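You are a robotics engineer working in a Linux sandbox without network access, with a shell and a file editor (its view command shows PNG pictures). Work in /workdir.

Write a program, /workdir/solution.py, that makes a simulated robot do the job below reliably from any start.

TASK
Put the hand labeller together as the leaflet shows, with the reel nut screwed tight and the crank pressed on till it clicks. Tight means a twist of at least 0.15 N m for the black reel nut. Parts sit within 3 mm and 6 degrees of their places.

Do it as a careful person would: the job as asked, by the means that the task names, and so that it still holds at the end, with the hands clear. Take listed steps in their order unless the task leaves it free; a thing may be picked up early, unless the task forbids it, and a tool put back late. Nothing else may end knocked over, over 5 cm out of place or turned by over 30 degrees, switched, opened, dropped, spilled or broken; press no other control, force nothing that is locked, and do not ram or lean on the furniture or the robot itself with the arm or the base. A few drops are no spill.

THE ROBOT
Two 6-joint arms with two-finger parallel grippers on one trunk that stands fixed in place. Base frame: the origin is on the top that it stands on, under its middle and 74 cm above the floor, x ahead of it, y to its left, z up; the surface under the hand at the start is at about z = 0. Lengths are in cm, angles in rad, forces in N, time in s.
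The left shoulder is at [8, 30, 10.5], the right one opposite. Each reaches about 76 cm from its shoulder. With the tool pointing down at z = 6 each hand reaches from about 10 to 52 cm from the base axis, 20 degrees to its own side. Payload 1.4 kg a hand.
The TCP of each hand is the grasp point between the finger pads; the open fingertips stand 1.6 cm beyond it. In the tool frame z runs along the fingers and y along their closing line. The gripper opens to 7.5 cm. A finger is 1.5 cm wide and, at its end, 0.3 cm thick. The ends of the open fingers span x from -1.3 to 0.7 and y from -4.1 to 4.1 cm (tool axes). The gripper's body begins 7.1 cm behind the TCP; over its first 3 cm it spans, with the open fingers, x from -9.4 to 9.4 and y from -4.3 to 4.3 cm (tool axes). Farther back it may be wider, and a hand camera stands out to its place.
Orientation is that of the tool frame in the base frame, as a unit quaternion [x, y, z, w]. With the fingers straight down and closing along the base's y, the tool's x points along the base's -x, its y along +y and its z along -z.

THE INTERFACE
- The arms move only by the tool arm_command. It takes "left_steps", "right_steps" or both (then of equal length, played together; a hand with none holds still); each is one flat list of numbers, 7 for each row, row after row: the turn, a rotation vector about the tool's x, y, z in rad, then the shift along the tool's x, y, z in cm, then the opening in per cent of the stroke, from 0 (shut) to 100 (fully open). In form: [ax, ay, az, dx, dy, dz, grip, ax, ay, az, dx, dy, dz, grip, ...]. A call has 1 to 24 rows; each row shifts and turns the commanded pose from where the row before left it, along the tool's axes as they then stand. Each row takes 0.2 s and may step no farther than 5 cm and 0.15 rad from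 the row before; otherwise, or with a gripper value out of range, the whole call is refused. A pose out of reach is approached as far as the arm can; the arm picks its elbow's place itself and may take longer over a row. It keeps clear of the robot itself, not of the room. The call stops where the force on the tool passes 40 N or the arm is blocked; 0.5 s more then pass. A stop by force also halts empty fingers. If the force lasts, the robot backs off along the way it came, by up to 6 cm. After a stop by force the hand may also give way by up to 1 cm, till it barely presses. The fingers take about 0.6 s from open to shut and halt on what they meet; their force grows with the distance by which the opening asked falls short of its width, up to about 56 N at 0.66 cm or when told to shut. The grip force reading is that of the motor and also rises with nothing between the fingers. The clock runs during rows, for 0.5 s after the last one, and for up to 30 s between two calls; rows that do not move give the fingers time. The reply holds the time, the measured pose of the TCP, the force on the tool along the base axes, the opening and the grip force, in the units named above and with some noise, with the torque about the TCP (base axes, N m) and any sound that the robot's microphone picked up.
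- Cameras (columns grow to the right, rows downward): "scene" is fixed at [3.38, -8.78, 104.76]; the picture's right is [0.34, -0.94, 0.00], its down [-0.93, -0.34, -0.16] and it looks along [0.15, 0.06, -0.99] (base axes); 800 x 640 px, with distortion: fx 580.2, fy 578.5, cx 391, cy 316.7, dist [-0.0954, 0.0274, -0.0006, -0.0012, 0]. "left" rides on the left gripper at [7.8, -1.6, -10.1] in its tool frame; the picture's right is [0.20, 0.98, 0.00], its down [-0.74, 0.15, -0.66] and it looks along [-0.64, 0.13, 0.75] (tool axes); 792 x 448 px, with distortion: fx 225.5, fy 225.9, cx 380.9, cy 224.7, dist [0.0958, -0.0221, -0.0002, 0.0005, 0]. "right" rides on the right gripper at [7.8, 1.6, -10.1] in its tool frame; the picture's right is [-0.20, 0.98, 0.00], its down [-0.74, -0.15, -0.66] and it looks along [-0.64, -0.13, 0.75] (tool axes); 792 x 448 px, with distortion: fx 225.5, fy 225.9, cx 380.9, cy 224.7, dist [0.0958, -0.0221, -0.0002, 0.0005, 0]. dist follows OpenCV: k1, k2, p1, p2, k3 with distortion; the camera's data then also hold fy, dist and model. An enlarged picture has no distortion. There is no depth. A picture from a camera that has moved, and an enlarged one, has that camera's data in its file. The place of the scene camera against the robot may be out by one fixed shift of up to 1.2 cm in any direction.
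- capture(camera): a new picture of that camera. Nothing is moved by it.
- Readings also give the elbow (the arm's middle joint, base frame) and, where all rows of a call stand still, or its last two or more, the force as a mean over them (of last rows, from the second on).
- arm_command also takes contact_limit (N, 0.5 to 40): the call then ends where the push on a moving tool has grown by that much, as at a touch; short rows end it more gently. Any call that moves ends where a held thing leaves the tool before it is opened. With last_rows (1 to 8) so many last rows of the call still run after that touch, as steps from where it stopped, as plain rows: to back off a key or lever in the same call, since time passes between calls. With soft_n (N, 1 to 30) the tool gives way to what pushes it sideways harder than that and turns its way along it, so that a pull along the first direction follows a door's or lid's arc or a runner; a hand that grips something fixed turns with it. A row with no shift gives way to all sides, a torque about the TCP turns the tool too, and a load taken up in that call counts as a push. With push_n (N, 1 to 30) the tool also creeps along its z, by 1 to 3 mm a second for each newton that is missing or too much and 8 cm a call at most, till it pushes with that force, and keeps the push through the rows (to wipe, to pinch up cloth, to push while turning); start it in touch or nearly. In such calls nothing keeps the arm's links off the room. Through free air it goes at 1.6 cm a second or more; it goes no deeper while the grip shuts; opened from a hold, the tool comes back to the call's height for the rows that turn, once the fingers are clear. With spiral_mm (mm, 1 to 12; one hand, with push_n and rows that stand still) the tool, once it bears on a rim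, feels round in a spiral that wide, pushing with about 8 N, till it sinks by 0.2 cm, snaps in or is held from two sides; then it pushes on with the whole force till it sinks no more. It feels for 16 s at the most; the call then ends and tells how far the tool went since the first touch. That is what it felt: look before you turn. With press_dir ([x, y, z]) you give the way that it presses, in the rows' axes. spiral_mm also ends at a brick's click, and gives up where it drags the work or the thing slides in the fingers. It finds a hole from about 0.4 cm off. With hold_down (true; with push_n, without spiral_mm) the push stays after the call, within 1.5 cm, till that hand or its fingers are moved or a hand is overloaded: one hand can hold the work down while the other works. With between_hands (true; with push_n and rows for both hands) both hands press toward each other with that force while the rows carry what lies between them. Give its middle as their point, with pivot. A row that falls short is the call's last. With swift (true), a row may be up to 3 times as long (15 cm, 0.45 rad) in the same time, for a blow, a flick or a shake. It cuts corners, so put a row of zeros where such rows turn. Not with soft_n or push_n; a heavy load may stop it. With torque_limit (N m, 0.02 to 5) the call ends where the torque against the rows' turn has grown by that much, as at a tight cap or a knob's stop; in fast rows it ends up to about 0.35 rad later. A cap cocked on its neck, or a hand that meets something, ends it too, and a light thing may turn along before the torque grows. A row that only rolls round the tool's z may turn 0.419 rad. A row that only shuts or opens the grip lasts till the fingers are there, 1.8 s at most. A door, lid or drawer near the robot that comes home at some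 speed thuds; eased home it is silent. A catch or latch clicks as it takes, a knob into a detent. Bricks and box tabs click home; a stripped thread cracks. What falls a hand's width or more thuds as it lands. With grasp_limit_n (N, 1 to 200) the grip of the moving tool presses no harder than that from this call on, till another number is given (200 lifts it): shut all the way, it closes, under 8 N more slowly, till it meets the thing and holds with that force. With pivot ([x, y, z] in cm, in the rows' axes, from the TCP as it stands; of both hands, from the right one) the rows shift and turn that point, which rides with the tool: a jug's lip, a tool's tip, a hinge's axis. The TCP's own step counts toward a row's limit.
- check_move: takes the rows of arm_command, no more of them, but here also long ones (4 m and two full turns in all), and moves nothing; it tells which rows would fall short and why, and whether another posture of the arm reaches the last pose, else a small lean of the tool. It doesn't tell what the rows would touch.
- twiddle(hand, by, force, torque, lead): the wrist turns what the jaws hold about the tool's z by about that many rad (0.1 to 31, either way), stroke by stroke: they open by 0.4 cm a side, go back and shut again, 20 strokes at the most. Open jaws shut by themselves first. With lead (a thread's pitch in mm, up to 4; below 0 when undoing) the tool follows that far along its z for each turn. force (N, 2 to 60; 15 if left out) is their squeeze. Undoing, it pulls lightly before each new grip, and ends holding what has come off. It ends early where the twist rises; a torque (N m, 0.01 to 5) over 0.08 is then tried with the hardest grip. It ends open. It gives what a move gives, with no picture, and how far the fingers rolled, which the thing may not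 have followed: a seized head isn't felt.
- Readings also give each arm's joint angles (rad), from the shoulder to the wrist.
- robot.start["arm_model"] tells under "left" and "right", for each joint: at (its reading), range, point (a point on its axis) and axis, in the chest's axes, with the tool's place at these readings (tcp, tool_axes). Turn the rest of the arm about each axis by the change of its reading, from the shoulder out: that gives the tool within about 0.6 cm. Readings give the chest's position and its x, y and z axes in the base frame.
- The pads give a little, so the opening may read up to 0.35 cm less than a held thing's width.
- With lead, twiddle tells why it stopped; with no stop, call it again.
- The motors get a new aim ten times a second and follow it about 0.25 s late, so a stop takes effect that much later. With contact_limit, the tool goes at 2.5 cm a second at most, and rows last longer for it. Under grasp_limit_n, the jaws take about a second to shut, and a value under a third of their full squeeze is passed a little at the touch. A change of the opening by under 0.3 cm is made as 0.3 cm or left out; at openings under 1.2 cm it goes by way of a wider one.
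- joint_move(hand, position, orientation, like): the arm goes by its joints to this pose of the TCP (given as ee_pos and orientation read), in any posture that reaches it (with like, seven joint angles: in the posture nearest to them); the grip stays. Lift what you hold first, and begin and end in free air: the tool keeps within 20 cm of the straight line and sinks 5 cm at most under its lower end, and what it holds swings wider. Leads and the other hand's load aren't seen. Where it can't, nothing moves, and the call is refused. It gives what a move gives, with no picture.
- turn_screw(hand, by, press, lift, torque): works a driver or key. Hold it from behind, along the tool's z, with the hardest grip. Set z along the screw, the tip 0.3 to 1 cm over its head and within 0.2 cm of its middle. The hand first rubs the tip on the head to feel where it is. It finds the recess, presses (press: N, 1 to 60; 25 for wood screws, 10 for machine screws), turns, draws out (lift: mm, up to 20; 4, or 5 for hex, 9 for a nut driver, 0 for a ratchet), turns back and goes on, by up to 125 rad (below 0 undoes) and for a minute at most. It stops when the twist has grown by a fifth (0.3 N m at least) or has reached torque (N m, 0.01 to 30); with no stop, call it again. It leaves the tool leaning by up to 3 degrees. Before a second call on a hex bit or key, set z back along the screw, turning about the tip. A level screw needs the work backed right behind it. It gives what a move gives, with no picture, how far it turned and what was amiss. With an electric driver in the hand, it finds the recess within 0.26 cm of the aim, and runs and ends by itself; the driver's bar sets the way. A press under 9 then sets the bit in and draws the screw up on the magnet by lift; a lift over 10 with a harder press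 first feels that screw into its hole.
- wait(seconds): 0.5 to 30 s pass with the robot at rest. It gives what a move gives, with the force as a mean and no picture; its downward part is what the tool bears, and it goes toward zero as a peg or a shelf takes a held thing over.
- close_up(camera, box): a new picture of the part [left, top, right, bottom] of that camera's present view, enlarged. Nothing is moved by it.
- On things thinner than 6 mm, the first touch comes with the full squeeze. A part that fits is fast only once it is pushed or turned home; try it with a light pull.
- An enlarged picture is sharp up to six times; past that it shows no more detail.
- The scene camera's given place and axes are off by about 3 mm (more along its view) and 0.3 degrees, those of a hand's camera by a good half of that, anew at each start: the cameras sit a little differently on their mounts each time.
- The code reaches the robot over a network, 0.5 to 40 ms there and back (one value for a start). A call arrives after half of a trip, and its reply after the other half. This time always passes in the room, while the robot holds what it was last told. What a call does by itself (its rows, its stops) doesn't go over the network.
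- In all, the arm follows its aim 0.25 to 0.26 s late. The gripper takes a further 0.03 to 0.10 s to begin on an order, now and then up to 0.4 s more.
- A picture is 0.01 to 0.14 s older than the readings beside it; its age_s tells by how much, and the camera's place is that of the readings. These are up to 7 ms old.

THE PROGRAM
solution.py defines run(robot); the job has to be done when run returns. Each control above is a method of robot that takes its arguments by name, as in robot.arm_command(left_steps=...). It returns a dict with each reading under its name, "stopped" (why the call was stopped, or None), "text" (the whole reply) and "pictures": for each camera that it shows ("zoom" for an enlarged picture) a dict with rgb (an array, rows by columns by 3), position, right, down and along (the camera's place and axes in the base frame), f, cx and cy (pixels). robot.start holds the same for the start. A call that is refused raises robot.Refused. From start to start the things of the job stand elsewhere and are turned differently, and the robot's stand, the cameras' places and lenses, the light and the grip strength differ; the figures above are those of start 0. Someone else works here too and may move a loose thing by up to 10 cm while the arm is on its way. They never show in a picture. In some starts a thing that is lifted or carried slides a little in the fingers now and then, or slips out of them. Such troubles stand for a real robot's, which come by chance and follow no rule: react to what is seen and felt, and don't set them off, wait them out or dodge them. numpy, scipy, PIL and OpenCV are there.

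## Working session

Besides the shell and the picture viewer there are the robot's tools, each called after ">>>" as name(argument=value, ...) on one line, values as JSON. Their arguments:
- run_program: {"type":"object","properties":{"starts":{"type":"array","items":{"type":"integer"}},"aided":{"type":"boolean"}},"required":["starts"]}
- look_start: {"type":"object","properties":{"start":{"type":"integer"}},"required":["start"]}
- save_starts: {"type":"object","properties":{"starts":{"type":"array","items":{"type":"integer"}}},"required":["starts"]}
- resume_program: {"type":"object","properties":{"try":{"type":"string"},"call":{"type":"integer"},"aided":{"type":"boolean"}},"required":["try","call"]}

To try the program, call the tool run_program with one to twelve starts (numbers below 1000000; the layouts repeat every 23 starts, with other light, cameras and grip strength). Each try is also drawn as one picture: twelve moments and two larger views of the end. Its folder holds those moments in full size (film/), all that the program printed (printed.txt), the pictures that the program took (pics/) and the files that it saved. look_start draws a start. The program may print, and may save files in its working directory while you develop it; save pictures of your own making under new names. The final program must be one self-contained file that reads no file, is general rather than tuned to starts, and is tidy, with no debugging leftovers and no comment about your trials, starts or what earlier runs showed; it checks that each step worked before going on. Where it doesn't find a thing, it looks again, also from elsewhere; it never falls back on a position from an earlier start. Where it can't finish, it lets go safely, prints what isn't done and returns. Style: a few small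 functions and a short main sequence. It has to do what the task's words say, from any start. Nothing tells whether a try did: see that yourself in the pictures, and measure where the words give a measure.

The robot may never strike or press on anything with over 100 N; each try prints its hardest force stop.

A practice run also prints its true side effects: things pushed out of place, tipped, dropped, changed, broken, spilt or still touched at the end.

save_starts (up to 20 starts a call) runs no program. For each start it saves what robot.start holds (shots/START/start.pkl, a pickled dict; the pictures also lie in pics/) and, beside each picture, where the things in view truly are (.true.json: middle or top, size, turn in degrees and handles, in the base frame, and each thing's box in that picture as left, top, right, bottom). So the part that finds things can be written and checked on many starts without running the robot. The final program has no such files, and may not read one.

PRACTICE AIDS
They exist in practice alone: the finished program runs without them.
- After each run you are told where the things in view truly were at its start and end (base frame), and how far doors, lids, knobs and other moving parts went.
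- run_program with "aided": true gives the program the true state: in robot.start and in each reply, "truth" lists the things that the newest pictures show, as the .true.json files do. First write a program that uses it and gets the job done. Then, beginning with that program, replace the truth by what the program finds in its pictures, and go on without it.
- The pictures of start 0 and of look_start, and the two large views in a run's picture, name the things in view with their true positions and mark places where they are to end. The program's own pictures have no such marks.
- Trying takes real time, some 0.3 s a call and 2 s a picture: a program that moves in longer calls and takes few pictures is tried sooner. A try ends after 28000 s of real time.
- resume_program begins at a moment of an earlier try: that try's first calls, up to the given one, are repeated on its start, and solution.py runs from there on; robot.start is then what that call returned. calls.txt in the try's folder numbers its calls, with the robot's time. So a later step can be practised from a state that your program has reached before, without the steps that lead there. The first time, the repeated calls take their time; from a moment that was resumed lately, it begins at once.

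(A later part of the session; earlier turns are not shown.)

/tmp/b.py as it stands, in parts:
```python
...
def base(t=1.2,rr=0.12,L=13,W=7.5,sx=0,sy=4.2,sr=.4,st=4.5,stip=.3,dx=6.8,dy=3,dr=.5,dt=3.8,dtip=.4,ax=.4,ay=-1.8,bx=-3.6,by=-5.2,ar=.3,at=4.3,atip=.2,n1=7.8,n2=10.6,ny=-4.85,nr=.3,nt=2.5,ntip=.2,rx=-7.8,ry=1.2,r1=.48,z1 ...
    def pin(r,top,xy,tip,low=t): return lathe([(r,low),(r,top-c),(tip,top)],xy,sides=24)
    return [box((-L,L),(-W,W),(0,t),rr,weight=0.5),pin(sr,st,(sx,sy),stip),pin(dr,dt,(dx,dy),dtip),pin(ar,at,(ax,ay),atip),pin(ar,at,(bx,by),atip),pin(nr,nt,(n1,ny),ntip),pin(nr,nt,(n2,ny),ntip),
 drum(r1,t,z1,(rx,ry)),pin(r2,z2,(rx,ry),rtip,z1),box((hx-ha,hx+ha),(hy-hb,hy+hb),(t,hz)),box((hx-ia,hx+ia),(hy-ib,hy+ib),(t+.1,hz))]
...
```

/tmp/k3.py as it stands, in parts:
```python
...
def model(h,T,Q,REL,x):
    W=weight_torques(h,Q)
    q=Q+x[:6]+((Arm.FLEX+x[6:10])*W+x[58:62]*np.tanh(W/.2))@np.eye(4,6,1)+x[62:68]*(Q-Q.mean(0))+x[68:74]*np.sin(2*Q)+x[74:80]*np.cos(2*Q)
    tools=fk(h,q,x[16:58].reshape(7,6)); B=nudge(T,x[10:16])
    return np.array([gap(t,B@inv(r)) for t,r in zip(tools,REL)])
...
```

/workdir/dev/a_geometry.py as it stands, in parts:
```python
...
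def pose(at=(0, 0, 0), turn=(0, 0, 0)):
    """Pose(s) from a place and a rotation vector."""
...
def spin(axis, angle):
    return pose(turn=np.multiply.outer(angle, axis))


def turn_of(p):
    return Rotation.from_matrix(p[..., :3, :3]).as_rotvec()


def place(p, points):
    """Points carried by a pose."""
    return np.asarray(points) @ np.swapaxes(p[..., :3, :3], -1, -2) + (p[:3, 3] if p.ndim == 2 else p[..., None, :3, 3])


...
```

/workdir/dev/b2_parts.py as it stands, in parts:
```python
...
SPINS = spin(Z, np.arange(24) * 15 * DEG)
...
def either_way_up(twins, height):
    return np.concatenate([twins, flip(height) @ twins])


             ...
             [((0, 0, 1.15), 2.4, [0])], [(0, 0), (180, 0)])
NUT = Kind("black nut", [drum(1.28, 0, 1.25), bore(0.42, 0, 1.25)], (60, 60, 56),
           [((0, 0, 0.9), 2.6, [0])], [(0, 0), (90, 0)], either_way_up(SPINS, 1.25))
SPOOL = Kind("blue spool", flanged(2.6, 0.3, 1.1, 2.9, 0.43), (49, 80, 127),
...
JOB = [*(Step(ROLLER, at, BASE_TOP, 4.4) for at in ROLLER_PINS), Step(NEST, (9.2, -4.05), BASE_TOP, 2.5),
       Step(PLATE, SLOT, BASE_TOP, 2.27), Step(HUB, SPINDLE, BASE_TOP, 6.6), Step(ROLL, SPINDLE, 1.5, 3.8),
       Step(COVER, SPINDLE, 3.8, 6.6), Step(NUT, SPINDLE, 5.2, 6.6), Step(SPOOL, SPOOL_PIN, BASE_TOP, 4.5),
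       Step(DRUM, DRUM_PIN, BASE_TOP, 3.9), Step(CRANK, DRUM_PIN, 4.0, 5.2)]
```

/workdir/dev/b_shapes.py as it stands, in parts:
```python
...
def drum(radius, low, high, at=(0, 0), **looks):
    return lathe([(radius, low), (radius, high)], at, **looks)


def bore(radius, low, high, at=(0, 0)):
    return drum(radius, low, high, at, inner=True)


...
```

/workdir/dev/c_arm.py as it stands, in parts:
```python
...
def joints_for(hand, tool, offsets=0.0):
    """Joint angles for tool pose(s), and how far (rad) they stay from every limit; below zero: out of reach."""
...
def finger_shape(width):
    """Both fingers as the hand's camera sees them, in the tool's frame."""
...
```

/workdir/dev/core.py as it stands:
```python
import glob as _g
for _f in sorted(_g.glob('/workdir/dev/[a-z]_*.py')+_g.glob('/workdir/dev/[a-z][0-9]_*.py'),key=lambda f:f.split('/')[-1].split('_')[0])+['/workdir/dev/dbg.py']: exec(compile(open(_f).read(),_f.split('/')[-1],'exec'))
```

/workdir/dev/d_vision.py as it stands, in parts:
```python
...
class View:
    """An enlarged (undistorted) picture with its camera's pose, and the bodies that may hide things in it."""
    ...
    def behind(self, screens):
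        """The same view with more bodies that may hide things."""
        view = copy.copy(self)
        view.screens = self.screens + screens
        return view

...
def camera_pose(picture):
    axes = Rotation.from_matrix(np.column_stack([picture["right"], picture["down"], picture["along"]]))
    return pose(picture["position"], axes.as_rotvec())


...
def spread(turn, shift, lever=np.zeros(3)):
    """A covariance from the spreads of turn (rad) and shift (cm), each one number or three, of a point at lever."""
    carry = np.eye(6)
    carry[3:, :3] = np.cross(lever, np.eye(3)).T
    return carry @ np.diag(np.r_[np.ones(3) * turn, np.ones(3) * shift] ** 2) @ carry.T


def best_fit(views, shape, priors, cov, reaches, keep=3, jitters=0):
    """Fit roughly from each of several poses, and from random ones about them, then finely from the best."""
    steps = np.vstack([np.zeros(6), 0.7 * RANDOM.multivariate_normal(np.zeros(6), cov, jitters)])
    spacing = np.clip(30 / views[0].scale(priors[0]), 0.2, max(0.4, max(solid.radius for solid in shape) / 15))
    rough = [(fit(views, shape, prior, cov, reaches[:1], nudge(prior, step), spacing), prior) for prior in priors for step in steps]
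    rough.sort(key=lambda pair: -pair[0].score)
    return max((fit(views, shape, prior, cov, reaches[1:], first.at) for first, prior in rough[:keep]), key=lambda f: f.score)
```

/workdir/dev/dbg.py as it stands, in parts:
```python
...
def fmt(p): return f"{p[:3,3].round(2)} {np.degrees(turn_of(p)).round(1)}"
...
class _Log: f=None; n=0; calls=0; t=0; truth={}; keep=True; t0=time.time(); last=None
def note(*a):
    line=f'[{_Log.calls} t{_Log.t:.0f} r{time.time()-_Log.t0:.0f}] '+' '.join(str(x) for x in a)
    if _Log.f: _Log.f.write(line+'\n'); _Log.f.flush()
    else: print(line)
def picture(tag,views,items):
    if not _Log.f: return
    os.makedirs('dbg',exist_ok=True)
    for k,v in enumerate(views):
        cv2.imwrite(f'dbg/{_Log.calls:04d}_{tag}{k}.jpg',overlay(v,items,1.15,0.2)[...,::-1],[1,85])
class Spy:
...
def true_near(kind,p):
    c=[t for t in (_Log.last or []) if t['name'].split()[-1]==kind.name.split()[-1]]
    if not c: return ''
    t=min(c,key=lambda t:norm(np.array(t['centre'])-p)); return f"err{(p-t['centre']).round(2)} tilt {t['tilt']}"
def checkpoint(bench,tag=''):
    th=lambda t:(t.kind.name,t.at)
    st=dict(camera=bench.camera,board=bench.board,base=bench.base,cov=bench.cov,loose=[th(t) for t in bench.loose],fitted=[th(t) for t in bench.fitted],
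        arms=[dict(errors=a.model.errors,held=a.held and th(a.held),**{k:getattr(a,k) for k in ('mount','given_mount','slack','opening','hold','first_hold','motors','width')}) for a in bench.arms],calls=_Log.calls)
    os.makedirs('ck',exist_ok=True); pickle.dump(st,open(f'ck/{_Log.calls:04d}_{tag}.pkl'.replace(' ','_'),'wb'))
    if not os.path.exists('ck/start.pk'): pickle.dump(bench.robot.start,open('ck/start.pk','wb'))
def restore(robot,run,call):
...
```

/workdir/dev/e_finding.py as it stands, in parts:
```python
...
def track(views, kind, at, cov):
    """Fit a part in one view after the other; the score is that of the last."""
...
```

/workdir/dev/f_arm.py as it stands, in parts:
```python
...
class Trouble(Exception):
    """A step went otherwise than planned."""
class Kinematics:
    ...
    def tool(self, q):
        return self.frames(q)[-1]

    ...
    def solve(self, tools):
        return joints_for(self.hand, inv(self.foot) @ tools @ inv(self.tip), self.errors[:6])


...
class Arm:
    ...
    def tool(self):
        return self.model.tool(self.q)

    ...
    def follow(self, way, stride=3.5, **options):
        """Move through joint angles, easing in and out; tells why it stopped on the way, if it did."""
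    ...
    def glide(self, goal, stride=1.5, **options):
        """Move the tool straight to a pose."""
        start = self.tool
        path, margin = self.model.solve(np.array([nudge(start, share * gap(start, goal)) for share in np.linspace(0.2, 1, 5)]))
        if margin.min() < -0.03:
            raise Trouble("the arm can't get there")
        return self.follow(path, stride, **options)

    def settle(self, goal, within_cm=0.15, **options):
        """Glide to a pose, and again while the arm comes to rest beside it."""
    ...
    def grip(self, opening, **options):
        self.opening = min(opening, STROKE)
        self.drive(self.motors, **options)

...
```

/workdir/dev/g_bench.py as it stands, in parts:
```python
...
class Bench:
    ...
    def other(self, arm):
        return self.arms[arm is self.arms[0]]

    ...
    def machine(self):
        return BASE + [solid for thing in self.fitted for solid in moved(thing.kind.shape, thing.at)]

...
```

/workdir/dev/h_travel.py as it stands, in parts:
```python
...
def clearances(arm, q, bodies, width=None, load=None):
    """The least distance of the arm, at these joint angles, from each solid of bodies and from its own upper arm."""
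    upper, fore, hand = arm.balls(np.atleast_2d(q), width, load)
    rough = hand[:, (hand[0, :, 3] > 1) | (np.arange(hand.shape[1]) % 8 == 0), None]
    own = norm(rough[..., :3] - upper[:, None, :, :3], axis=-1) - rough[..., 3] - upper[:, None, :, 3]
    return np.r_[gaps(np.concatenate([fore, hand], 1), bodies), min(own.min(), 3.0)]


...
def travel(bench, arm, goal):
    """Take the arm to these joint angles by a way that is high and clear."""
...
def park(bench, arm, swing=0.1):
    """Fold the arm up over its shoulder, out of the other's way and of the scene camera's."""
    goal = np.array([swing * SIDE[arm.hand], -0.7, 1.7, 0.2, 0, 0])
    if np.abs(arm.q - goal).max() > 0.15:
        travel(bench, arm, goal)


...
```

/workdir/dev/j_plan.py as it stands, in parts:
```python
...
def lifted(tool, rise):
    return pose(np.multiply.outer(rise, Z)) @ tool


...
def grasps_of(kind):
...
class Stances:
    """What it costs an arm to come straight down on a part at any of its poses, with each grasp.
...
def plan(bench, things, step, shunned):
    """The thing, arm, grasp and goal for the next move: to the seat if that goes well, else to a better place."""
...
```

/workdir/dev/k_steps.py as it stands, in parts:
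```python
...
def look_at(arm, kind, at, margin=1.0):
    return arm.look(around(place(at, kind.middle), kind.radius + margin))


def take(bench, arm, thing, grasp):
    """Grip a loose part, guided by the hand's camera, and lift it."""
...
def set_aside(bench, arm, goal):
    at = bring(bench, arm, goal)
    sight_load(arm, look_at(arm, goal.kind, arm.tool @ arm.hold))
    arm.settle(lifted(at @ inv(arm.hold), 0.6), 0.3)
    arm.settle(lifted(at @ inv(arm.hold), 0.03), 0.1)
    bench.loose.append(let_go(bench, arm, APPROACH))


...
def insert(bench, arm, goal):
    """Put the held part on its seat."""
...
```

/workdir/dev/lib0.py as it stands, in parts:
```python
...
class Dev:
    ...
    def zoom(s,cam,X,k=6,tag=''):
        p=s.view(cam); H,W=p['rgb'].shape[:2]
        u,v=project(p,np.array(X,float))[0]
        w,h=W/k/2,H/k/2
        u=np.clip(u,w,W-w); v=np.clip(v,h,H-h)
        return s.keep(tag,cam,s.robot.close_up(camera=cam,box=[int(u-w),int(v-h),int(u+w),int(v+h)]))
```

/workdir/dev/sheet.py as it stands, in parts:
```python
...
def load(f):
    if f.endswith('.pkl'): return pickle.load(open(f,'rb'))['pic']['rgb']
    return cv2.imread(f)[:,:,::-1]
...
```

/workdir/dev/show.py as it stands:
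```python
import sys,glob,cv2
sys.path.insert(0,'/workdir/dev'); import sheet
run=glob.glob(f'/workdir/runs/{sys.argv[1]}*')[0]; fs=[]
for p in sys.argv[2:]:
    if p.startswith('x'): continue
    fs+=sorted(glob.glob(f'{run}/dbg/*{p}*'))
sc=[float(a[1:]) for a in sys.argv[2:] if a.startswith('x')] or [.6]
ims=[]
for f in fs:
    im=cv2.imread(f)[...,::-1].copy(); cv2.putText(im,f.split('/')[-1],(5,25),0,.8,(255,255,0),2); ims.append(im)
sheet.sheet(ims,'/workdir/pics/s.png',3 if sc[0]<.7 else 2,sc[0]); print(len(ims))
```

```bash
cd /workdir; cat runs/014_start7/log.txt | cut -c1-420 | sed "s/'handles': \[\]//g"; grep -i 'sound\|crack\|click' runs/014_start7/raw.txt | head
```

```text
[240 t297 r0] [{'name': 'labeller base', 'centre': [28.0, 8.0, 4.3], 'size': [26.0, 15.0, 6.9], 'yaw': -90.0, 'tilt': 0, 'foot_top_z': [0.8, 7.7]}, {'name': 'black reel nut', 'centre': [29.4, 15.8, 8.4], 'size': [2.6, 2.6, 1.3], 'yaw': -74.0, 'tilt': 1, 'foot_top_z': [7.7, 9.0]}]
[241 t298 r3] down 1.2 True [-0.001 -0.002 -0.    -0.031 -0.021  1.701] [0.2, 0.0, 0.6]
[242 t298 r4] [([28.0, 8.0, 4.3], None), ([29.4, 15.8, 8.4], None)]
[243 t300 r7] down 0.9 True [-0.001 -0.002 -0.    -0.03   0.02   1.691] [2.2, -0.4, 4.6]
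[244 t300 r8] [([28.0, 8.0, 4.3], None), ([29.4, 15.8, 8.4], None)]
[245 t301 r11] down 0.6 True [ 0.003  0.003 -0.004 -0.201  0.059  1.646] [-2.7, 2.1, -1.0]
[246 t301 r12] [([28.0, 8.0, 4.3], None), ([29.2, 15.8, 8.3], None)]
[247 t303 r16] down 0.3 True [ 0.002  0.006 -0.004 -0.122  0.023  1.046] [-3.3, 1.8, -3.8]
[248 t303 r17] [([28.0, 8.0, 4.3], None), ([29.2, 15.8, 7.7], None)]
[249 t306 r25] stroke 0 None [ 0.01 -0.01 -1.4   0.11 -0.04 -0.03] [ 0.   -0.01 -0.    0.16  0.02  0.07] [2.2, -2.7, 4.8] [0.03, 0.12, 0.05] 2.45
[251 t307 r27] [([28.0, 8.0, 4.3], {'yaw': -90.0, 'tilt': 0, 'foot_top_z': [0.8, 7.7]}), ([29.2, 15.8, 7.7], {'yaw': -155.0, 'tilt': 0, 'foot_top_z': [7.0, 8.3]})] [29.33 15.95  7.32] [   0.9    0.1 -110.3] 0.47
[256 t321 r49] stroke 1 None [-0.   -0.   -1.4   0.   -0.16 -0.14] [-0.    0.   -0.    0.05 -0.1  -0.09] [1.7, -1.5, -0.5] [-0.03, -0.05, -0.01] 2.49
[258 t322 r51] [([28.0, 8.0, 4.3], {'yaw': -90.0, 'tilt': 0, 'foot_top_z': [0.8, 7.7]}), ([29.2, 15.8, 7.6], {'yaw': 46.0, 'tilt': 0, 'foot_top_z': [7.0, 8.3]})] [29.34 16.02  7.34] [   0.9    1.1 -111.1] 0.49
[263 t336 r77] stroke 2 None [-0.01 -0.01 -1.4  -0.04 -0.19 -0.03] [-0.01 -0.   -0.    0.01 -0.13 -0.01] [0.5, -0.1, 0.5] [-0.02, 0.05, 0.05] 2.49
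[265 t337 r80] [([28.0, 8.0, 4.3], {'yaw': -90.0, 'tilt': 0, 'foot_top_z': [0.8, 7.7]}), ([29.2, 15.8, 7.6], {'yaw': -116.0, 'tilt': 0, 'foot_top_z': [6.9, 8.2]})] [29.27 15.93  7.19] [  -0.2    0.6 -110.6] 0.54
[271 t352 r101] stroke 3 None [-0.   -0.01 -1.4   0.01 -0.18 -0.21] [-0.01 -0.   -0.    0.06 -0.12 -0.04] [2.7, -3.2, 2.4] [0.12, 0.11, 0.07] 2.45
[273 t352 r104] [([28.0, 8.0, 4.3], {'yaw': -90.0, 'tilt': 0, 'foot_top_z': [0.8, 7.7]}), ([29.2, 15.8, 7.5], {'yaw': 84.0, 'tilt': 0, 'foot_top_z': [6.8, 8.1]})] [29.31 15.94  7.09] [  -0.3    0.7 -110.9] 0.51
[278 t366 r128] stroke 4 None [-0.   -0.   -1.4  -0.02 -0.18 -0.34] [-0.   -0.   -0.    0.03 -0.12 -0.07] [0.3, 1.5, -0.4] [-0.09, 0.07, 0.05] 2.49
[280 t367 r130] [([28.0, 8.0, 4.3], {'yaw': -90.0, 'tilt': 0, 'foot_top_z': [0.8, 7.7]}), ([29.2, 15.8, 7.4], {'yaw': -74.0, 'tilt': 0, 'foot_top_z': [6.8, 8.1]})] [29.27 15.93  7.07] [  -0.4    1.1 -110.8] 0.48
[286 t382 r153] stroke 5 None [-0.   -0.01 -1.4   0.03 -0.16 -0.33] [-0.01 -0.   -0.    0.08 -0.1  -0.04] [2.9, -3.3, 6.2] [0.01, 0.02, 0.04] 2.49
[288 t383 r156] [([28.0, 8.0, 4.3], {'yaw': -90.0, 'tilt': 0, 'foot_top_z': [0.8, 7.7]}), ([29.2, 15.8, 7.4], {'yaw': 124.0, 'tilt': 0, 'foot_top_z': [6.7, 8.0]})] [29.3  15.94  7.01] [   0.     0.5 -111. ] 0.49
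[294 t398 r180] stroke 6 None [-0.01 -0.01 -1.4  -0.01 -0.2  -0.41] [-0.01 -0.   -0.    0.05 -0.14 -0.06] [0.3, -1.1, 3.2] [-0.03, -0.12, 0.03] 2.45
[296 t399 r182] [([28.0, 8.0, 4.3], {'yaw': -90.0, 'tilt': 0, 'foot_top_z': [0.8, 7.7]}), ([29.2, 15.8, 7.3], {'yaw': -36.0, 'tilt': 0, 'foot_top_z': [6.7, 8.0]})] [29.3  15.95  6.94] [   0.     0.6 -110.7] 0.53
[301 t413 r206] stroke 7 None [-0.   -0.   -1.4  -0.01 -0.2  -0.49] [-0.   -0.   -0.    0.04 -0.14 -0.07] [2.6, -1.3, 2.4] [0.01, 0.05, 0.05] 2.49
[303 t414 r209] [([28.0, 8.0, 4.3], {'yaw': -90.0, 'tilt': 0, 'foot_top_z': [0.8, 7.7]}), ([29.2, 15.8, 7.3], {'yaw': 164.0, 'tilt': 0, 'foot_top_z': [6.6, 7.9]})] [29.31 15.96  6.94] [   0.1    0.8 -110.9] 0.48
[308 t428 r232] stroke 8 None [-0.   -0.   -1.4   0.   -0.18 -0.5 ] [-0.   -0.   -0.    0.06 -0.12 -0.08] [3.4, -0.8, -0.7] [0.02, 0.04, 0.0] 2.48
[310 t429 r235] [([28.0, 8.0, 4.3], {'yaw': -90.0, 'tilt': 0, 'foot_top_z': [0.8, 7.7]}), ([29.2, 15.8, 7.2], {'yaw': 3.0, 'tilt': 0, 'foot_top_z': [6.6, 7.9]})] [29.27 15.92  6.84] [  -0.1    0.4 -110.8] 0.55
[315 t443 r256] stroke 9 None [-0.01 -0.   -1.4   0.01 -0.17 -0.52] [-0.01  0.   -0.    0.06 -0.11 -0.  ] [0.6, -0.3, 0.7] [0.0, -0.13, 0.07] 2.44
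[317 t444 r259] [([28.0, 8.0, 4.3], {'yaw': -90.0, 'tilt': 0, 'foot_top_z': [0.8, 7.7]}), ([29.2, 15.8, 7.2], {'yaw': -156.0, 'tilt': 0, 'foot_top_z': [6.5, 7.8]})] [29.3  15.94  6.8 ] [  -0.1    0.8 -110.5] 0.56
[322 t458 r286] stroke 10 None [-0.   -0.01 -1.4  -0.02 -0.18 -0.6 ] [-0.01 -0.   -0.    0.04 -0.12 -0.04] [2.8, -1.8, 0.3] [-0.02, -0.05, 0.02] 2.49
[324 t459 r289] [([28.0, 8.0, 4.3], {'yaw': -90.0, 'tilt': 0, 'foot_top_z': [0.8, 7.7]}), ([29.2, 15.8, 7.1], {'yaw': 45.0, 'tilt': 0, 'foot_top_z': [6.5, 7.8]})] [29.28 15.94  6.74] [  -0.2    0.8 -110.8] 0.56
[330 t474 r313] stroke 11 None [-0.01 -0.   -1.4   0.01 -0.17 -0.63] [-0.01  0.   -0.    0.06 -0.1  -0.01] [3.2, -3.1, 5.2] [0.06, 0.22, 0.03] 2.49
[332 t475 r315] [([28.0, 8.0, 4.3], {'yaw': -90.0, 'tilt': 0, 'foot_top_z': [0.8, 7.7]}), ([29.2, 15.8, 7.1], {'yaw': -117.0, 'tilt': 0, 'foot_top_z': [6.4, 7.7]})] [29.29 15.9   6.63] [  -0.3    0.1 -110.9] 0.62
[337 t489 r340] stroke 12 None [-0.   -0.   -1.4   0.01 -0.12 -0.79] [-0.    0.   -0.    0.06 -0.05 -0.06] [2.3, -2.6, 1.7] [0.05, -0.17, 0.06] 2.44
[339 t490 r342] [([28.0, 8.0, 4.3], {'yaw': -90.0, 'tilt': 0, 'foot_top_z': [0.8, 7.7]}), ([29.2, 15.8, 7.0], {'yaw': 83.0, 'tilt': 0, 'foot_top_z': [6.3, 7.6]})] [29.26 15.9   6.56] [  -0.3   -0.2 -110.7] 0.57
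[344 t504 r367] stroke 13 None [-0.   -0.01 -1.4  -0.04 -0.17 -0.86] [-0.01 -0.01 -0.    0.01 -0.1  -0.06] [4.1, -1.7, 2.8] [0.01, 0.16, 0.1] 2.5
[346 t505 r368] [([28.0, 8.0, 4.3], {'yaw': -90.0, 'tilt': 0, 'foot_top_z': [0.8, 7.7]}), ([29.2, 15.8, 6.9], {'yaw': -76.0, 'tilt': 0, 'foot_top_z': [6.3, 7.6]})] [29.27 15.92  6.57] [  -0.     0.5 -110.5] 0.54
```

```bash
cd /workdir; tail -3 runs/014_start7/calls.txt; grep -A14 'plan black nut' runs/013_start7/log.txt | grep -v travel | cut -c1-260; ls runs/013_start7/dbg | tail -22 | tr '\n' ' '; python3 dev/show.py 013 022[2-9]_measure 023[0-9]_load x.6
```

```text
347 508.1 s arm_command
348 511.2 s arm_command
349 512.5 s arm_command
[220 t274 r357] plan black nut cost 1.7 left lean 0 grip 2.6 seat tilt 4
[222 t278 r361] measure black nut flat 0.44 free 0.54 seen 104 [43.21 10.19  1.06] [  -0.8   -1.1 -120.5] sd [0.01 0.03 0.06] free-flat [-0.01 -0.   -0.    0.01  0.04  0.1 ] err[0.11 0.   0.18] tilt 0
[224 t280 r363] measure black nut flat 0.51 free 0.56 seen 119 [43.22 10.21  0.99] [  -0.4   -0.6 -120.5] sd [0.01 0.02 0.03] free-flat [ 0.    0.   -0.    0.02  0.05  0.07] err[0.12 0.02 0.12] tilt 0
[227 t282 r366] measure black nut flat 0.53 free 0.51 seen 136 [43.22 10.21  1.01] [  -0.2   -0.4 -120.5] sd [0.01 0.02 0.02] free-flat [-0.    0.   -0.    0.01  0.02  0.02] err[0.12 0.01 0.13] tilt 0
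[228 t285 r369] gripped 2.46 22.9 [-0.     0.006 -0.004  0.009  0.022 -0.088]
[230 t287 r372] load plain 0.38 free 0.43 seen 87 w 2.46 plain [-0.     0.004  0.    -0.047 -0.026 -0.02 ] free [-0.005 -0.032  0.    -0.243  0.01   0.194]
[233 t291 r379] load plain 0.48 free 0.50 seen 80 w 2.45 plain [-0.001  0.     0.     0.046 -0.036  0.044] free [-0.005 -0.051  0.    -0.201  0.006  0.312]
[233 t291 r379] sight left score 0.64 seen 1225 reach 0.5 chi 3 [-0.06  0.04  0.01] [ 0.2 -0.1  0.1]
[237 t294 r384] load plain 0.51 free 0.52 seen 89 w 2.44 plain [-0.001 -0.     0.     0.046 -0.037  0.047] free [-0.006 -0.049  0.    -0.203  0.01   0.321]
[237 t294 r385] sight left score 0.63 seen 1115 reach 0.5 chi 2 [-0.06 -0.    0.01] [ 0.1  0.2 -0. ]
[240 t297 r390] home [29.34 15.83  8.19] [ 46.5 173.5   0.1] [-0.54  0.21  1.71  1.23  0.01 -0.01]
[241 t298 r394] down stopped in row 3 (left hand): the force on the tool changed by as much as was asked; the commanded pose now lies on the row's line, as far along as the tool got [-0.    -0.004 -0.001  0.006  0.007  1.676] [0.4, -1.2, 1.6]
[243 t363 r491]  7.5
0199_measure0.jpg 0203_measure0.jpg 0206_load0.jpg 0209_base0.jpg 0209_base1.jpg 0209_load0.jpg 0212_base0.jpg 0212_base1.jpg 0212_load0.jpg 0220_seated0.jpg 0222_measure0.jpg 0224_measure0.jpg 0227_measure0.jpg 0230_load0.jpg 0233_base0.jpg 0233_base1.jpg 0233_load0.jpg 0237_base0.jpg 0237_base1.jpg 0237_load0.jpg 0242_nut0.jpg 0244_nut0.jpg 6
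```

View /workdir/pics/s.png

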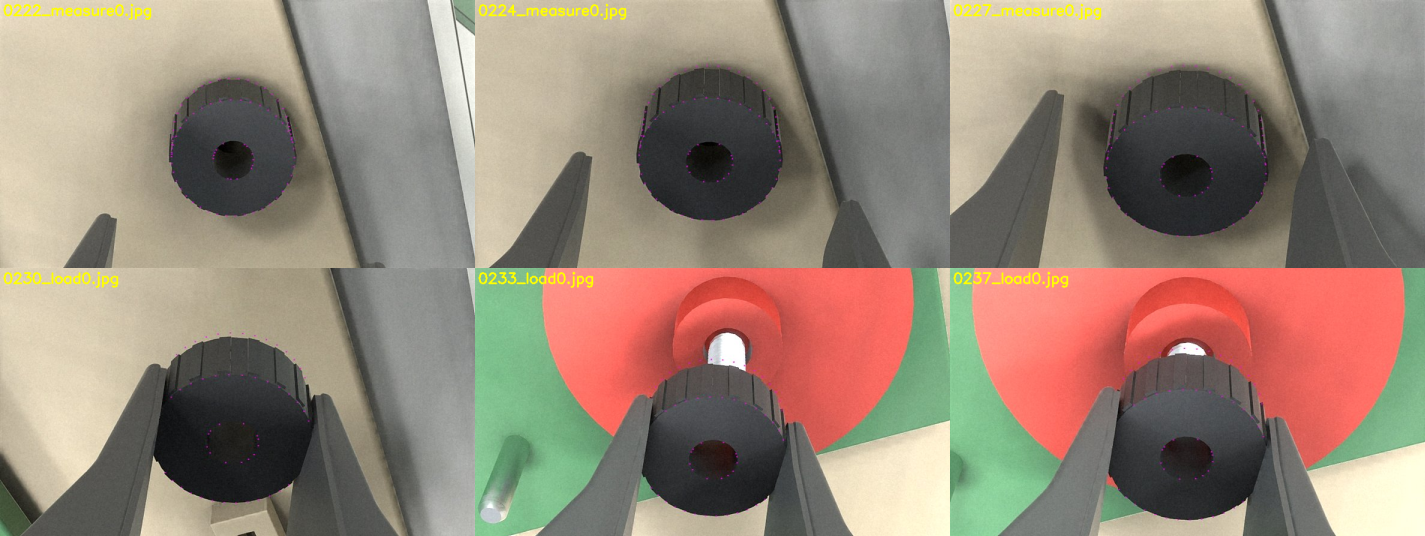

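```bash
cd /workdir; ls runs/014_start7/pics | head -8; cat runs/014_start7/pics/$(ls runs/014_start7/pics | grep json | sed -n 8p) | head -c 700; cat > solution.py <<'EOF'
exec(open('/workdir/dev/core.py').read())
def nut_truth():
    return [t for t in _Log.last if 'nut' in t['name'] or 'base' in t['name']]
def run(robot):
    now=robot.start
    robot=Spy(robot)
    bench=restore(robot,'013',240); arm=bench.arms[0]; step=JOB[7]
    hold=arm.hold
    axis=arm.tool@hold
    arm.take(now)
    here=arm.tool@hold
    axis[:3,3]=here[:3,3]
    def tool_at(angle,sink): return pose((*axis[:2,3],axis[2,3]-sink))@spin(Z,-angle)@pose(turn=turn_of(axis))@inv(hold)
    def sweep(a0,a1,s0,s1,**o):
        path,m=arm.model.solve(np.array([tool_at(a,s) for a,s in zip(np.linspace(a0,a1,25),np.linspace(s0,s1,25))]))
        return arm.follow(path,**o)
    a=-1.4
    for k in range(14):
        st=sweep(a,a+0.2,0,0,torque_limit=0.25)
        g=gap(tool_at(0,0),arm.tool); a=-g[2]
        note('stroke',k,st and st[:80],g.round(2),arm.reply['left_force'],arm.reply['left_wrist_torque'],arm.width)
        v=look_at(arm,NUT,arm.tool@arm.hold,2)
        note([(t['centre'],t['yaw']) for t in nut_truth()], _Log.last[0].keys())
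EOF
```

```text
276_zoom.json
276_zoom.png
278_zoom.json
278_zoom.png
280_zoom.json
280_zoom.png
282_zoom.json
282_zoom.png
{"position": [31.64, 23.36, 19.29], "right": [0.9732, -0.2277, -0.0337], "down": [-0.1529, -0.749, 0.6446], "along": [-0.1721, -0.6222, -0.7638], "f": 946.2, "cx": 407.8, "cy": 370.4, "age_s": 0.029}
```

>>> resume_program(try="014_start7", call=349, aided=true)

```text
start 7: the program ran to its end; ended at 536 s after 28 calls; force stops 0; side effects: labeller nut is still touched; picture: runs/015_start7/film.png
truly, at the start (base frame, cm): labeller base middle [28.0, 8.0, 4.3], turned -90.0 degrees; grey reel hub middle [44.4, 38.3, 2.1], turned 142.0 degrees; ampoule label roll middle [29.5, 26.5, 1.9], turned -90.0 degrees; red reel cover middle [20.7, 38.6, 1.5], turned -166.0 degrees; white guide roller middle [11.3, -0.3, 1.4], turned -114.0 degrees; white guide roller middle [8.3, -9.4, 1.4], turned -138.0 degrees; steel peel plate middle [41.0, 2.0, 2.5], turned -90.0 degrees; blue take-up spool middle [26.8, -13.0, 2.3], turned 74.0 degrees; black drive drum middle [39.4, -3.9, 2.8], turned -96.0 degrees; orange ampoule nest middle [18.0, -15.2, 1.6], turned -3.0 degrees; black reel nut middle [43.1, 10.2, 1.5], turned -161.0 degrees; crank middle [33.6, -18.1, 1.8], turned 96.0 degrees; labeller work board middle [30.0, 8.0, 1.0], turned -90.0 degrees; labeller leaflet middle [57.5, 8.0, 13.3], turned -90.0 degrees
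truly, at the end (base frame, cm): labeller base middle [28.0, 8.0, 4.3], turned -90.0 degrees; grey reel hub middle [29.2, 15.9, 3.6], turned 97.0 degrees; red reel cover middle [29.2, 15.9, 5.6], turned 108.0 degrees; white guide roller middle [26.2, 7.6, 3.7], turned -25.0 degrees; white guide roller middle [22.8, 11.6, 3.7], turned -153.0 degrees; steel peel plate middle [24.0, 4.5, 4.0], turned -90.0 degrees; blue take-up spool middle [26.8, -13.0, 2.3], turned 74.0 degrees; black drive drum middle [39.4, -3.9, 2.8], turned -96.0 degrees; orange ampoule nest middle [24.0, -1.1, 3.1], turned -90.0 degrees; black reel nut middle [29.2, 15.8, 6.9], turned -102.0 degrees; crank middle [33.6, -18.1, 1.8], turned 96.0 degrees; labeller work board middle [30.0, 8.0, 1.0], turned -90.0 degrees; labeller leaflet middle [57.5, 8.0, 13.3], turned -90.0 degrees
```

```bash
cd /workdir; cut -c1-260 runs/015_start7/log.txt | sed 's/dict_keys.*//'; grep -i 'sound\|crack\|click\|heard' runs/015_start7/raw.txt | head -3; grep arm_command runs/015_start7/raw.txt | sed -n 4p | cut -c1-900
```

```text
[241 t514 r4] stroke 0 None [-0.01  0.    1.24 -0.06 -0.01 -0.  ] [3.7, -1.4, 1.1] [0.14, 0.17, 0.12] 2.49
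[242 t514 r5] [([28.0, 8.0, 4.3], -90.0), ([29.2, 15.8, 6.9], -85.0)] 
[243 t516 r10] stroke 1 None [ 0.    0.    1.04 -0.03 -0.   -0.01] [1.4, -1.7, 0.6] [0.18, 0.08, 0.16] 2.5
[244 t516 r11] [([28.0, 8.0, 4.3], -90.0), ([29.2, 15.8, 6.9], -93.0)] 
[245 t518 r14] stroke 2 None [ 0.   -0.    0.83  0.13  0.05 -0.03] [-1.6, 1.0, 0.4] [-0.08, 0.03, 0.14] 2.46
[246 t518 r15] [([28.0, 8.0, 4.3], -90.0), ([29.2, 15.8, 6.9], -93.0)] 
[247 t520 r20] stroke 3 None [-0.   -0.01  0.64  0.03 -0.02 -0.03] [-2.4, 1.5, -1.3] [-0.06, 0.08, 0.27] 2.45
[248 t520 r21] [([28.0, 8.0, 4.3], -90.0), ([29.2, 15.8, 6.9], -95.0)] 
[249 t521 r26] stroke 4 None [-0.01  0.    0.44 -0.1   0.   -0.01] [-2.7, 0.3, -1.5] [0.2, 0.03, 0.32] 2.49
[250 t521 r27] [([28.0, 8.0, 4.3], -90.0), ([29.2, 15.8, 6.9], -98.0)] 
[251 t523 r30] stroke 5 None [ 0.   -0.    0.23  0.02 -0.04  0.04] [-1.1, 0.6, -1.5] [-0.09, -0.05, 0.2] 2.48
[252 t523 r31] [([28.0, 8.0, 4.3], -90.0), ([29.2, 15.8, 6.9], -98.0)] 
[253 t524 r35] stroke 6 None [ 0.   -0.    0.04 -0.03 -0.06  0.04] [3.2, -0.9, 1.2] [-0.15, 0.09, 0.31] 2.45
[254 t524 r36] [([28.0, 8.0, 4.3], -90.0), ([29.2, 15.8, 6.9], -99.0)] 
[255 t526 r40] stroke 7 None [ 0.    0.01 -0.16 -0.15  0.02  0.04] [-1.4, -0.2, -1.8] [-0.02, -0.03, 0.25] 2.5
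[256 t526 r41] [([28.0, 8.0, 4.3], -90.0), ([29.2, 15.8, 6.9], -100.0)] 
[257 t528 r44] stroke 8 None [ 0.    0.01 -0.38 -0.17  0.13  0.04] [-2.1, 2.4, -0.6] [-0.14, 0.05, 0.15] 2.46
[258 t528 r45] [([28.0, 8.0, 4.3], -90.0), ([29.2, 15.8, 6.9], -100.0)] 
[259 t529 r50] stroke 9 None [-0.    0.   -0.55 -0.08  0.02  0.03] [1.6, -1.2, 2.6] [-0.1, 0.09, 0.34] 2.48
[260 t529 r51] [([28.0, 8.0, 4.3], -90.0), ([29.2, 15.8, 6.9], -100.0)] 
[261 t531 r55] stroke 10 None [ 0.   -0.   -0.77  0.01 -0.16  0.02] [1.1, -2.6, 1.2] [0.08, -0.14, 0.25] 2.49
[262 t531 r56] [([28.0, 8.0, 4.3], -90.0), ([29.2, 15.8, 6.9], -101.0)] 
[263 t532 r59] stroke 11 None [ 0.   -0.   -0.98 -0.02  0.02  0.01] [2.8, -1.4, 1.5] [-0.03, 0.06, 0.23] 2.45
[264 t532 r59] [([28.0, 8.0, 4.3], -90.0), ([29.2, 15.8, 6.9], -101.0)] 
[265 t534 r64] stroke 12 None [ 0.    0.01 -1.16  0.02  0.02 -0.01] [-1.0, 0.8, -1.4] [-0.05, -0.23, 0.28] 2.49
[266 t534 r65] [([28.0, 8.0, 4.3], -90.0), ([29.2, 15.8, 6.9], -101.0)] 
[267 t536 r68] stroke 13 None [ 0.   -0.01 -1.38 -0.01 -0.13 -0.01] [3.4, -1.3, 1.8] [0.02, 0.13, 0.23] 2.48
[268 t536 r69] [([28.0, 8.0, 4.3], -90.0), ([29.2, 15.8, 6.9], -102.0)] 
247 arm_command {'left_steps': (4, [0.0, 0.0, 0.2, 0.1, 0.04, -0.06], 0), 'torque_limit': 0.25} -> [29.41, 16.09, 8.6] F[-2.4, 1.5, -1.3] T[-0.06, 0.08, 0.27] w2.45 g22.4 None ["left joints allow a turn about the tool's z of: [2.618, -1.571]"]
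```

```bash
cd /workdir; cat > solution.py <<'EOF'
exec(open('/workdir/dev/core.py').read())
def nut_truth():
    return [t for t in _Log.last if 'nut' in t['name'] or 'base' in t['name']]
def run(robot):
    now=robot.start
    robot=Spy(robot)
    bench=restore(robot,'013',240); arm=bench.arms[0]; step=JOB[7]
    hold=arm.hold
    axis=arm.tool@hold
    arm.take(now)
    here=arm.tool@hold
    axis[:3,3]=here[:3,3]
    def tool_at(angle,sink): return pose((*axis[:2,3],axis[2,3]-sink))@spin(Z,-angle)@pose(turn=turn_of(axis))@inv(hold)
    def sweep(a0,a1,s0,s1,**o):
        path,m=arm.model.solve(np.array([tool_at(a,s) for a,s in zip(np.linspace(a0,a1,25),np.linspace(s0,s1,25))]))
        return arm.follow(path,**o)
    a=-1.4
    for force,d in ((25,1),(35,1),(45,1),(200,1),(200,1),(200,-1)):
        arm.grip(0,grasp_limit_n=force)
        T=[]
        for k in range(4):
            st=sweep(a,a+0.3*d,0,0)
            g=gap(tool_at(0,0),arm.tool); a=-g[2]
            v=look_at(arm,NUT,arm.tool@arm.hold,2)
            T.append((arm.reply['left_wrist_torque'][2],[t['yaw'] for t in nut_truth()]))
        note(force,arm.reply['left_grasp_force'],arm.width,T,[t['centre'] for t in nut_truth()])
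        arm.grip(3.6); sweep(a,-0.6*d,0,0); a=-0.6*d; note('free',arm.reply['left_wrist_torque'])
EOF
```

```text
(no output)
```

>>> resume_program(try="014_start7", call=349, aided=true)

```text
start 7: the program ran to its end; ended at 582 s after 66 calls; force stops 0; side effects: none; picture: runs/016_start7/film.png
truly, at the start (base frame, cm): labeller base middle [28.0, 8.0, 4.3], turned -90.0 degrees; grey reel hub middle [44.4, 38.3, 2.1], turned 142.0 degrees; ampoule label roll middle [29.5, 26.5, 1.9], turned -90.0 degrees; red reel cover middle [20.7, 38.6, 1.5], turned -166.0 degrees; white guide roller middle [11.3, -0.3, 1.4], turned -114.0 degrees; white guide roller middle [8.3, -9.4, 1.4], turned -138.0 degrees; steel peel plate middle [41.0, 2.0, 2.5], turned -90.0 degrees; blue take-up spool middle [26.8, -13.0, 2.3], turned 74.0 degrees; black drive drum middle [39.4, -3.9, 2.8], turned -96.0 degrees; orange ampoule nest middle [18.0, -15.2, 1.6], turned -3.0 degrees; black reel nut middle [43.1, 10.2, 1.5], turned -161.0 degrees; crank middle [33.6, -18.1, 1.8], turned 96.0 degrees; labeller work board middle [30.0, 8.0, 1.0], turned -90.0 degrees; labeller leaflet middle [57.5, 8.0, 13.3], turned -90.0 degrees
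truly, at the end (base frame, cm): labeller base middle [28.0, 8.0, 4.3], turned -90.0 degrees; grey reel hub middle [29.2, 15.9, 3.6], turned 97.0 degrees; red reel cover middle [29.2, 15.9, 5.6], turned 107.0 degrees; white guide roller middle [26.2, 7.6, 3.7], turned -25.0 degrees; white guide roller middle [22.8, 11.6, 3.7], turned -154.0 degrees; steel peel plate middle [24.0, 4.5, 4.0], turned -90.0 degrees; blue take-up spool middle [26.8, -13.0, 2.3], turned 74.0 degrees; black drive drum middle [39.4, -3.9, 2.8], turned -96.0 degrees; orange ampoule nest middle [24.0, -1.1, 3.1], turned -90.0 degrees; black reel nut middle [29.2, 15.8, 6.9], turned -69.0 degrees; crank middle [33.6, -18.0, 1.8], turned 96.0 degrees; labeller work board middle [30.0, 8.0, 1.0], turned -90.0 degrees; labeller leaflet middle [57.5, 8.0, 13.3], turned -90.0 degrees
```

```bash
cd /workdir; cut -c1-260 runs/016_start7/log.txt ; grep -i 'sound\|crack\|click\|heard' runs/016_start7/raw.txt | head -3
```

```text
[249 t520 r25] 25 20.6 2.46 [(0.28, [-90.0, -90.0]), (0.1, [-90.0, -92.0]), (0.31, [-90.0, -96.0]), (0.08, [-90.0, -97.0])] [[28.0, 8.0, 4.3], [29.2, 15.8, 6.9]]
[251 t522 r27] free [-0.01, 0.0, 0.0]
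[260 t530 r48] 35 32.3 2.38 [(0.48, [-90.0, -107.0]), (0.28, [-90.0, -107.0]), (0.42, [-90.0, -108.0]), (0.34, [-90.0, -109.0])] [[28.0, 8.0, 4.3], [29.2, 15.8, 6.9]]
[262 t534 r52] free [0.0, 0.01, 0.0]
[271 t542 r77] 45 44.9 2.48 [(0.61, [-90.0, -111.0]), (0.68, [-90.0, -118.0]), (0.42, [-90.0, -119.0]), (0.6, [-90.0, -119.0])] [[28.0, 8.0, 4.3], [29.2, 15.8, 6.9]]
[273 t546 r81] free [-0.01, 0.01, 0.0]
[282 t554 r102] 200 56.7 2.41 [(0.68, [-90.0, -122.0]), (0.88, [-90.0, -125.0]), (0.86, [-90.0, -133.0]), (0.7, [-90.0, -134.0])] [[28.0, 8.0, 4.3], [29.2, 15.8, 6.9]]
[284 t558 r107] free [-0.04, -0.02, -0.06]
[293 t565 r133] 200 56.5 2.36 [(1.03, [-90.0, -134.0]), (0.58, [-90.0, -135.0]), (0.94, [-90.0, -135.0]), (0.7, [-90.0, -136.0])] [[28.0, 8.0, 4.3], [29.2, 15.8, 6.9]]
[295 t569 r138] free [-0.03, 0.04, -0.05]
[304 t576 r163] 200 57.0 2.44 [(-0.83, [-90.0, -124.0]), (-0.38, [-90.0, -106.0]), (-0.2, [-90.0, -87.0]), (-0.03, [-90.0, -69.0])] [[28.0, 8.0, 4.3], [29.2, 15.8, 6.9]]
[306 t582 r169] free [-0.04, -0.01, 0.05]
```

```bash
cd /workdir; cat > /tmp/n.py <<'EOF'
exec(open('/workdir/dev/core.py').read())
import json
from PIL import Image
fs=sorted(glob.glob('/workdir/runs/014_start7/pics/*zoom.png'))[-12:]
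class R: start=None
b=restore(R(),'013',240); arm=b.arms[0]
views=[]
for f in fs:
    p=json.load(open(f[:-4]+'.json')); p['rgb']=np.array(Image.open(f).convert('RGB'))
    arm.motors=joints_for('left',camera_pose(p)@inv(arm.given_mount))[0]
    views.append(View(p,arm.tool@arm.mount,[(finger_shape(3.6),arm.tool,0.12)]))
true=np.linspace(6.93,6.3,12)
for R_,H,B in ((1.28,1.25,.42),(1.31,1.3,.42),(1.31,1.3,.44),(1.31,1.25,.43),(1.31,1.35,.43),(1.32,1.3,.43),(1.30,1.3,.43),(1.33,1.3,.43)):
    sh=[drum(R_,0,H),bore(B,0,H)]
    out=[]
    for v,z in zip(views,true):
        f=best_fit([v],sh,[pose((29.2,15.85,z))],spread(0.01,(0.2,0.2,0.3)),(0.3,0.2,0.1,0.07),jitters=5)
        out.append((f.score,*(f.at[:3,3]-(29.2,15.85,z))))
    print(R_,H,B,np.mean(out,0),np.std(out,0))
print(fmt(b.base@pose((*SPINDLE,5.2))))
EOF
python3 /tmp/n.py
```

```text
1.28 1.25 0.42 [0.521 0.092 0.058 0.215] [0.032 0.018 0.018 0.025]
1.31 1.3 0.42 [ 0.486  0.081 -0.024  0.029] [0.055 0.025 0.067 0.077]
1.31 1.3 0.44 [ 0.526  0.072 -0.073 -0.029] [0.045 0.022 0.031 0.038]
1.31 1.25 0.43 [ 0.514  0.067 -0.088  0.002] [0.04  0.019 0.028 0.04 ]
1.31 1.35 0.43 [ 0.491  0.075 -0.04  -0.04 ] [0.052 0.025 0.065 0.072]
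1.32 1.3 0.43 [ 0.505  0.068 -0.099 -0.073] [0.049 0.025 0.045 0.052]
1.3 1.3 0.43 [ 0.546  0.072 -0.043  0.018] [0.032 0.017 0.011 0.019]
1.33 1.3 0.43 [ 0.484  0.06  -0.126 -0.117] [0.05  0.024 0.063 0.074]
[29.29 15.79  6.3 ] [  0.    0.  -89.9]
```

```bash
cd /workdir/dev; python3 - <<'EOF'
p='b2_parts.py'; s=open(p).read()
s=s.replace("[drum(1.28, 0, 1.25), bore(0.42, 0, 1.25)]","[drum(1.3, 0, 1.3), bore(0.43, 0, 1.3)]").replace("either_way_up(SPINS, 1.25))","either_way_up(SPINS, 1.3))")
open(p,'w').write(s)
EOF
cat > l_finish.py <<'EOF'


# ---------------------------------------------------------------- screwing the nut tight, pressing the crank on

PITCH, TIGHT = 0.125, 0.33


def widest_turn(bench, kind, at, angles, starts):
    """Arm, grasp, and first and last angle of the longest run of angles through which a part can be turned about its z."""
    grasps = [g for g in grasps_of(kind) if g.width == kind.grips[0][1] and g.tool[2, 2] < -0.8]
    bodies, runs = bench.bodies(), []
    for arm in bench.arms:
        stances = Stances(arm, at @ spin(Z, angles), grasps, 3, bodies)
        for index, start in itertools.product(range(len(grasps)), starts):
            costs = stances.costs[index, start:start + 14]
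            count = int(np.cumprod(costs < 4).sum())
            if count:
                runs.append((4 * grasps[index].cost + costs[:count].mean() - count, arm, grasps[index], angles[start],
                             angles[start + count - 1], stances.q[0, index, start:start + count]))
    for _, arm, grasp, first, last, q in sorted(runs, key=lambda run: run[0]):
        if clearances(arm, q, bodies, grasp.width + SPARE_OPENING).min() > 0.08:
            return arm, grasp, first, last
    raise Trouble(f"the {kind.name} can't be turned")


def sweep(arm, angle, axis, sink=0.0, **options):
    """Turn the tool about the upright line through a point, going down by sink."""
    shares = np.linspace(0, 1, 25)[1:]
    tools = pose(axis - np.outer(shares, sink * Z), np.outer(shares, angle * Z)) @ pose(-axis) @ arm.tool
    return arm.follow(arm.model.solve(tools)[0], **options)


def sight_on_pin(bench, arm, kind, at, turn=0.02):
    """Fit a part that sits on a pin, at a height that isn't known well."""
    view = look_at(arm, kind, at, 2).behind([(bench.machine(), bench.base, 0.05)])
    found = track([view], kind, at, spread((0.03, 0.03, turn), (0.08, 0.08, 0.5)))
    note("on pin", kind.name, f"{found.score:.2f}", gap(at, found.at).round(2), true_near(kind, place(found.at, kind.middle)))  # DEV
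    picture("pin", [view], [(kind.shape, found.at)])  # DEV
    return found


def screw(bench, step, height):
    """Turn the nut, which sits this high above its seat, until it is tight."""
    seat = bench.base @ step.seat
    arm, grasp, first, last = widest_turn(bench, NUT, seat, -np.arange(38) * 15 * DEG, range(24))
    note("screw", arm.hand, first, last, fmt(grasp.tool))  # DEV
    park(bench, bench.other(arm))
    arm.opening = grasp.width + SPARE_OPENING
    travel(bench, arm, arm.model.solve(lifted(seat @ spin(Z, first) @ grasp.tool, 4))[0])
    at = lifted(seat @ spin(Z, first), height)
    for stroke in range(int(70 / (first - last))):
        arm.settle(at @ grasp.tool, 0.3)
        found = sight_on_pin(bench, arm, NUT, at)
        at[:3, 3] = found.at[:3, 3]
        arm.settle(at @ grasp.tool, 0.12)
        arm.grip(0, grasp_limit_n=42)
        start = arm.tool
        sink = PITCH * (first - last) / (2 * np.pi)
        stopped = sweep(arm, last - first, at[:3, 3], sink + 0.1, torque_limit=0.4)
        twist = arm.reply[arm.hand + "_wrist_torque"][2]
        note("stroke", stroke, stopped and stopped[:60], twist, arm.width, gap(start, arm.tool).round(2), arm.reply[arm.hand + "_force"])  # DEV
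        arm.grip(grasp.width + 1.2)
        if twist > TIGHT:
            break
        sweep(arm, -turn_of(arm.tool @ inv(start))[2] % (2 * np.pi), at[:3, 3])
        at = lifted(at, -sink)
    arm.glide(lifted(arm.tool, 3))
    sight_on_pin(bench, arm, NUT, seat)
EOF
cat > /workdir/solution.py <<'EOF'
exec(open('/workdir/dev/core.py').read())
def run(robot):
    robot=Spy(robot)
    bench=restore(robot,'013',220)
    for step in JOB[7:]:
        while True:
            thing,arm,grasp,goal=plan(bench,[t for t in bench.loose if t.kind is step.kind],step,[])
            take(bench,arm,thing,grasp)
            checkpoint(bench,'taken '+step.kind.name)
            if goal.step: insert(bench,arm,goal); break
            set_aside(bench,arm,goal)
        if step.kind is NUT:
            t=bench.fitted.pop(); screw(bench,step,0.75); bench.fitted.append(t)
        checkpoint(bench,'done '+step.kind.name)
EOF
```

```text
(no output)
```

>>> resume_program(try="013_start7", call=220, aided=true)

```text
start 7: the program ran to its end; ended at 706 s after 266 calls; force stops 0; side effects: none; picture: runs/017_start7/film.png
truly, at the start (base frame, cm): labeller base middle [28.0, 8.0, 4.3], turned -90.0 degrees; grey reel hub middle [44.4, 38.3, 2.1], turned 142.0 degrees; ampoule label roll middle [29.5, 26.5, 1.9], turned -90.0 degrees; red reel cover middle [20.7, 38.6, 1.5], turned -166.0 degrees; white guide roller middle [11.3, -0.3, 1.4], turned -114.0 degrees; white guide roller middle [8.3, -9.4, 1.4], turned -138.0 degrees; steel peel plate middle [41.0, 2.0, 2.5], turned -90.0 degrees; blue take-up spool middle [26.8, -13.0, 2.3], turned 74.0 degrees; black drive drum middle [39.4, -3.9, 2.8], turned -96.0 degrees; orange ampoule nest middle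 [18.0, -15.2, 1.6], turned -3.0 degrees; black reel nut middle [43.1, 10.2, 1.5], turned -161.0 degrees; crank middle [33.6, -18.1, 1.8], turned 96.0 degrees; labeller work board middle [30.0, 8.0, 1.0], turned -90.0 degrees; labeller leaflet middle [57.5, 8.0, 13.3], turned -90.0 degrees
truly, at the end (base frame, cm): labeller base middle [28.0, 8.0, 4.3], turned -90.0 degrees; grey reel hub middle [29.2, 15.8, 3.6], turned 98.0 degrees; ampoule label roll middle [29.1, 15.9, 3.7], turned -104.0 degrees; red reel cover middle [29.2, 15.8, 5.6], turned 109.0 degrees; white guide roller middle [22.8, 11.6, 3.7], turned -153.0 degrees; steel peel plate middle [24.0, 4.5, 4.0], turned -90.0 degrees; blue take-up spool middle [32.2, 8.0, 3.8], turned 90.0 degrees; black drive drum middle [31.0, 1.2, 4.3], turned -85.0 degrees; orange ampoule nest middle [24.0, -1.2, 3.1], turned -90.0 degrees; black reel nut middle [29.2, 15.8, 6.9], turned -108.0 degrees; crank middle [30.6, 2.9, 7.2], turned 105.0 degrees; labeller work board middle [30.0, 8.0, 1.0], turned -90.0 degrees; labeller leaflet middle [57.5, 8.0, 13.3], turned -90.0 degrees
```

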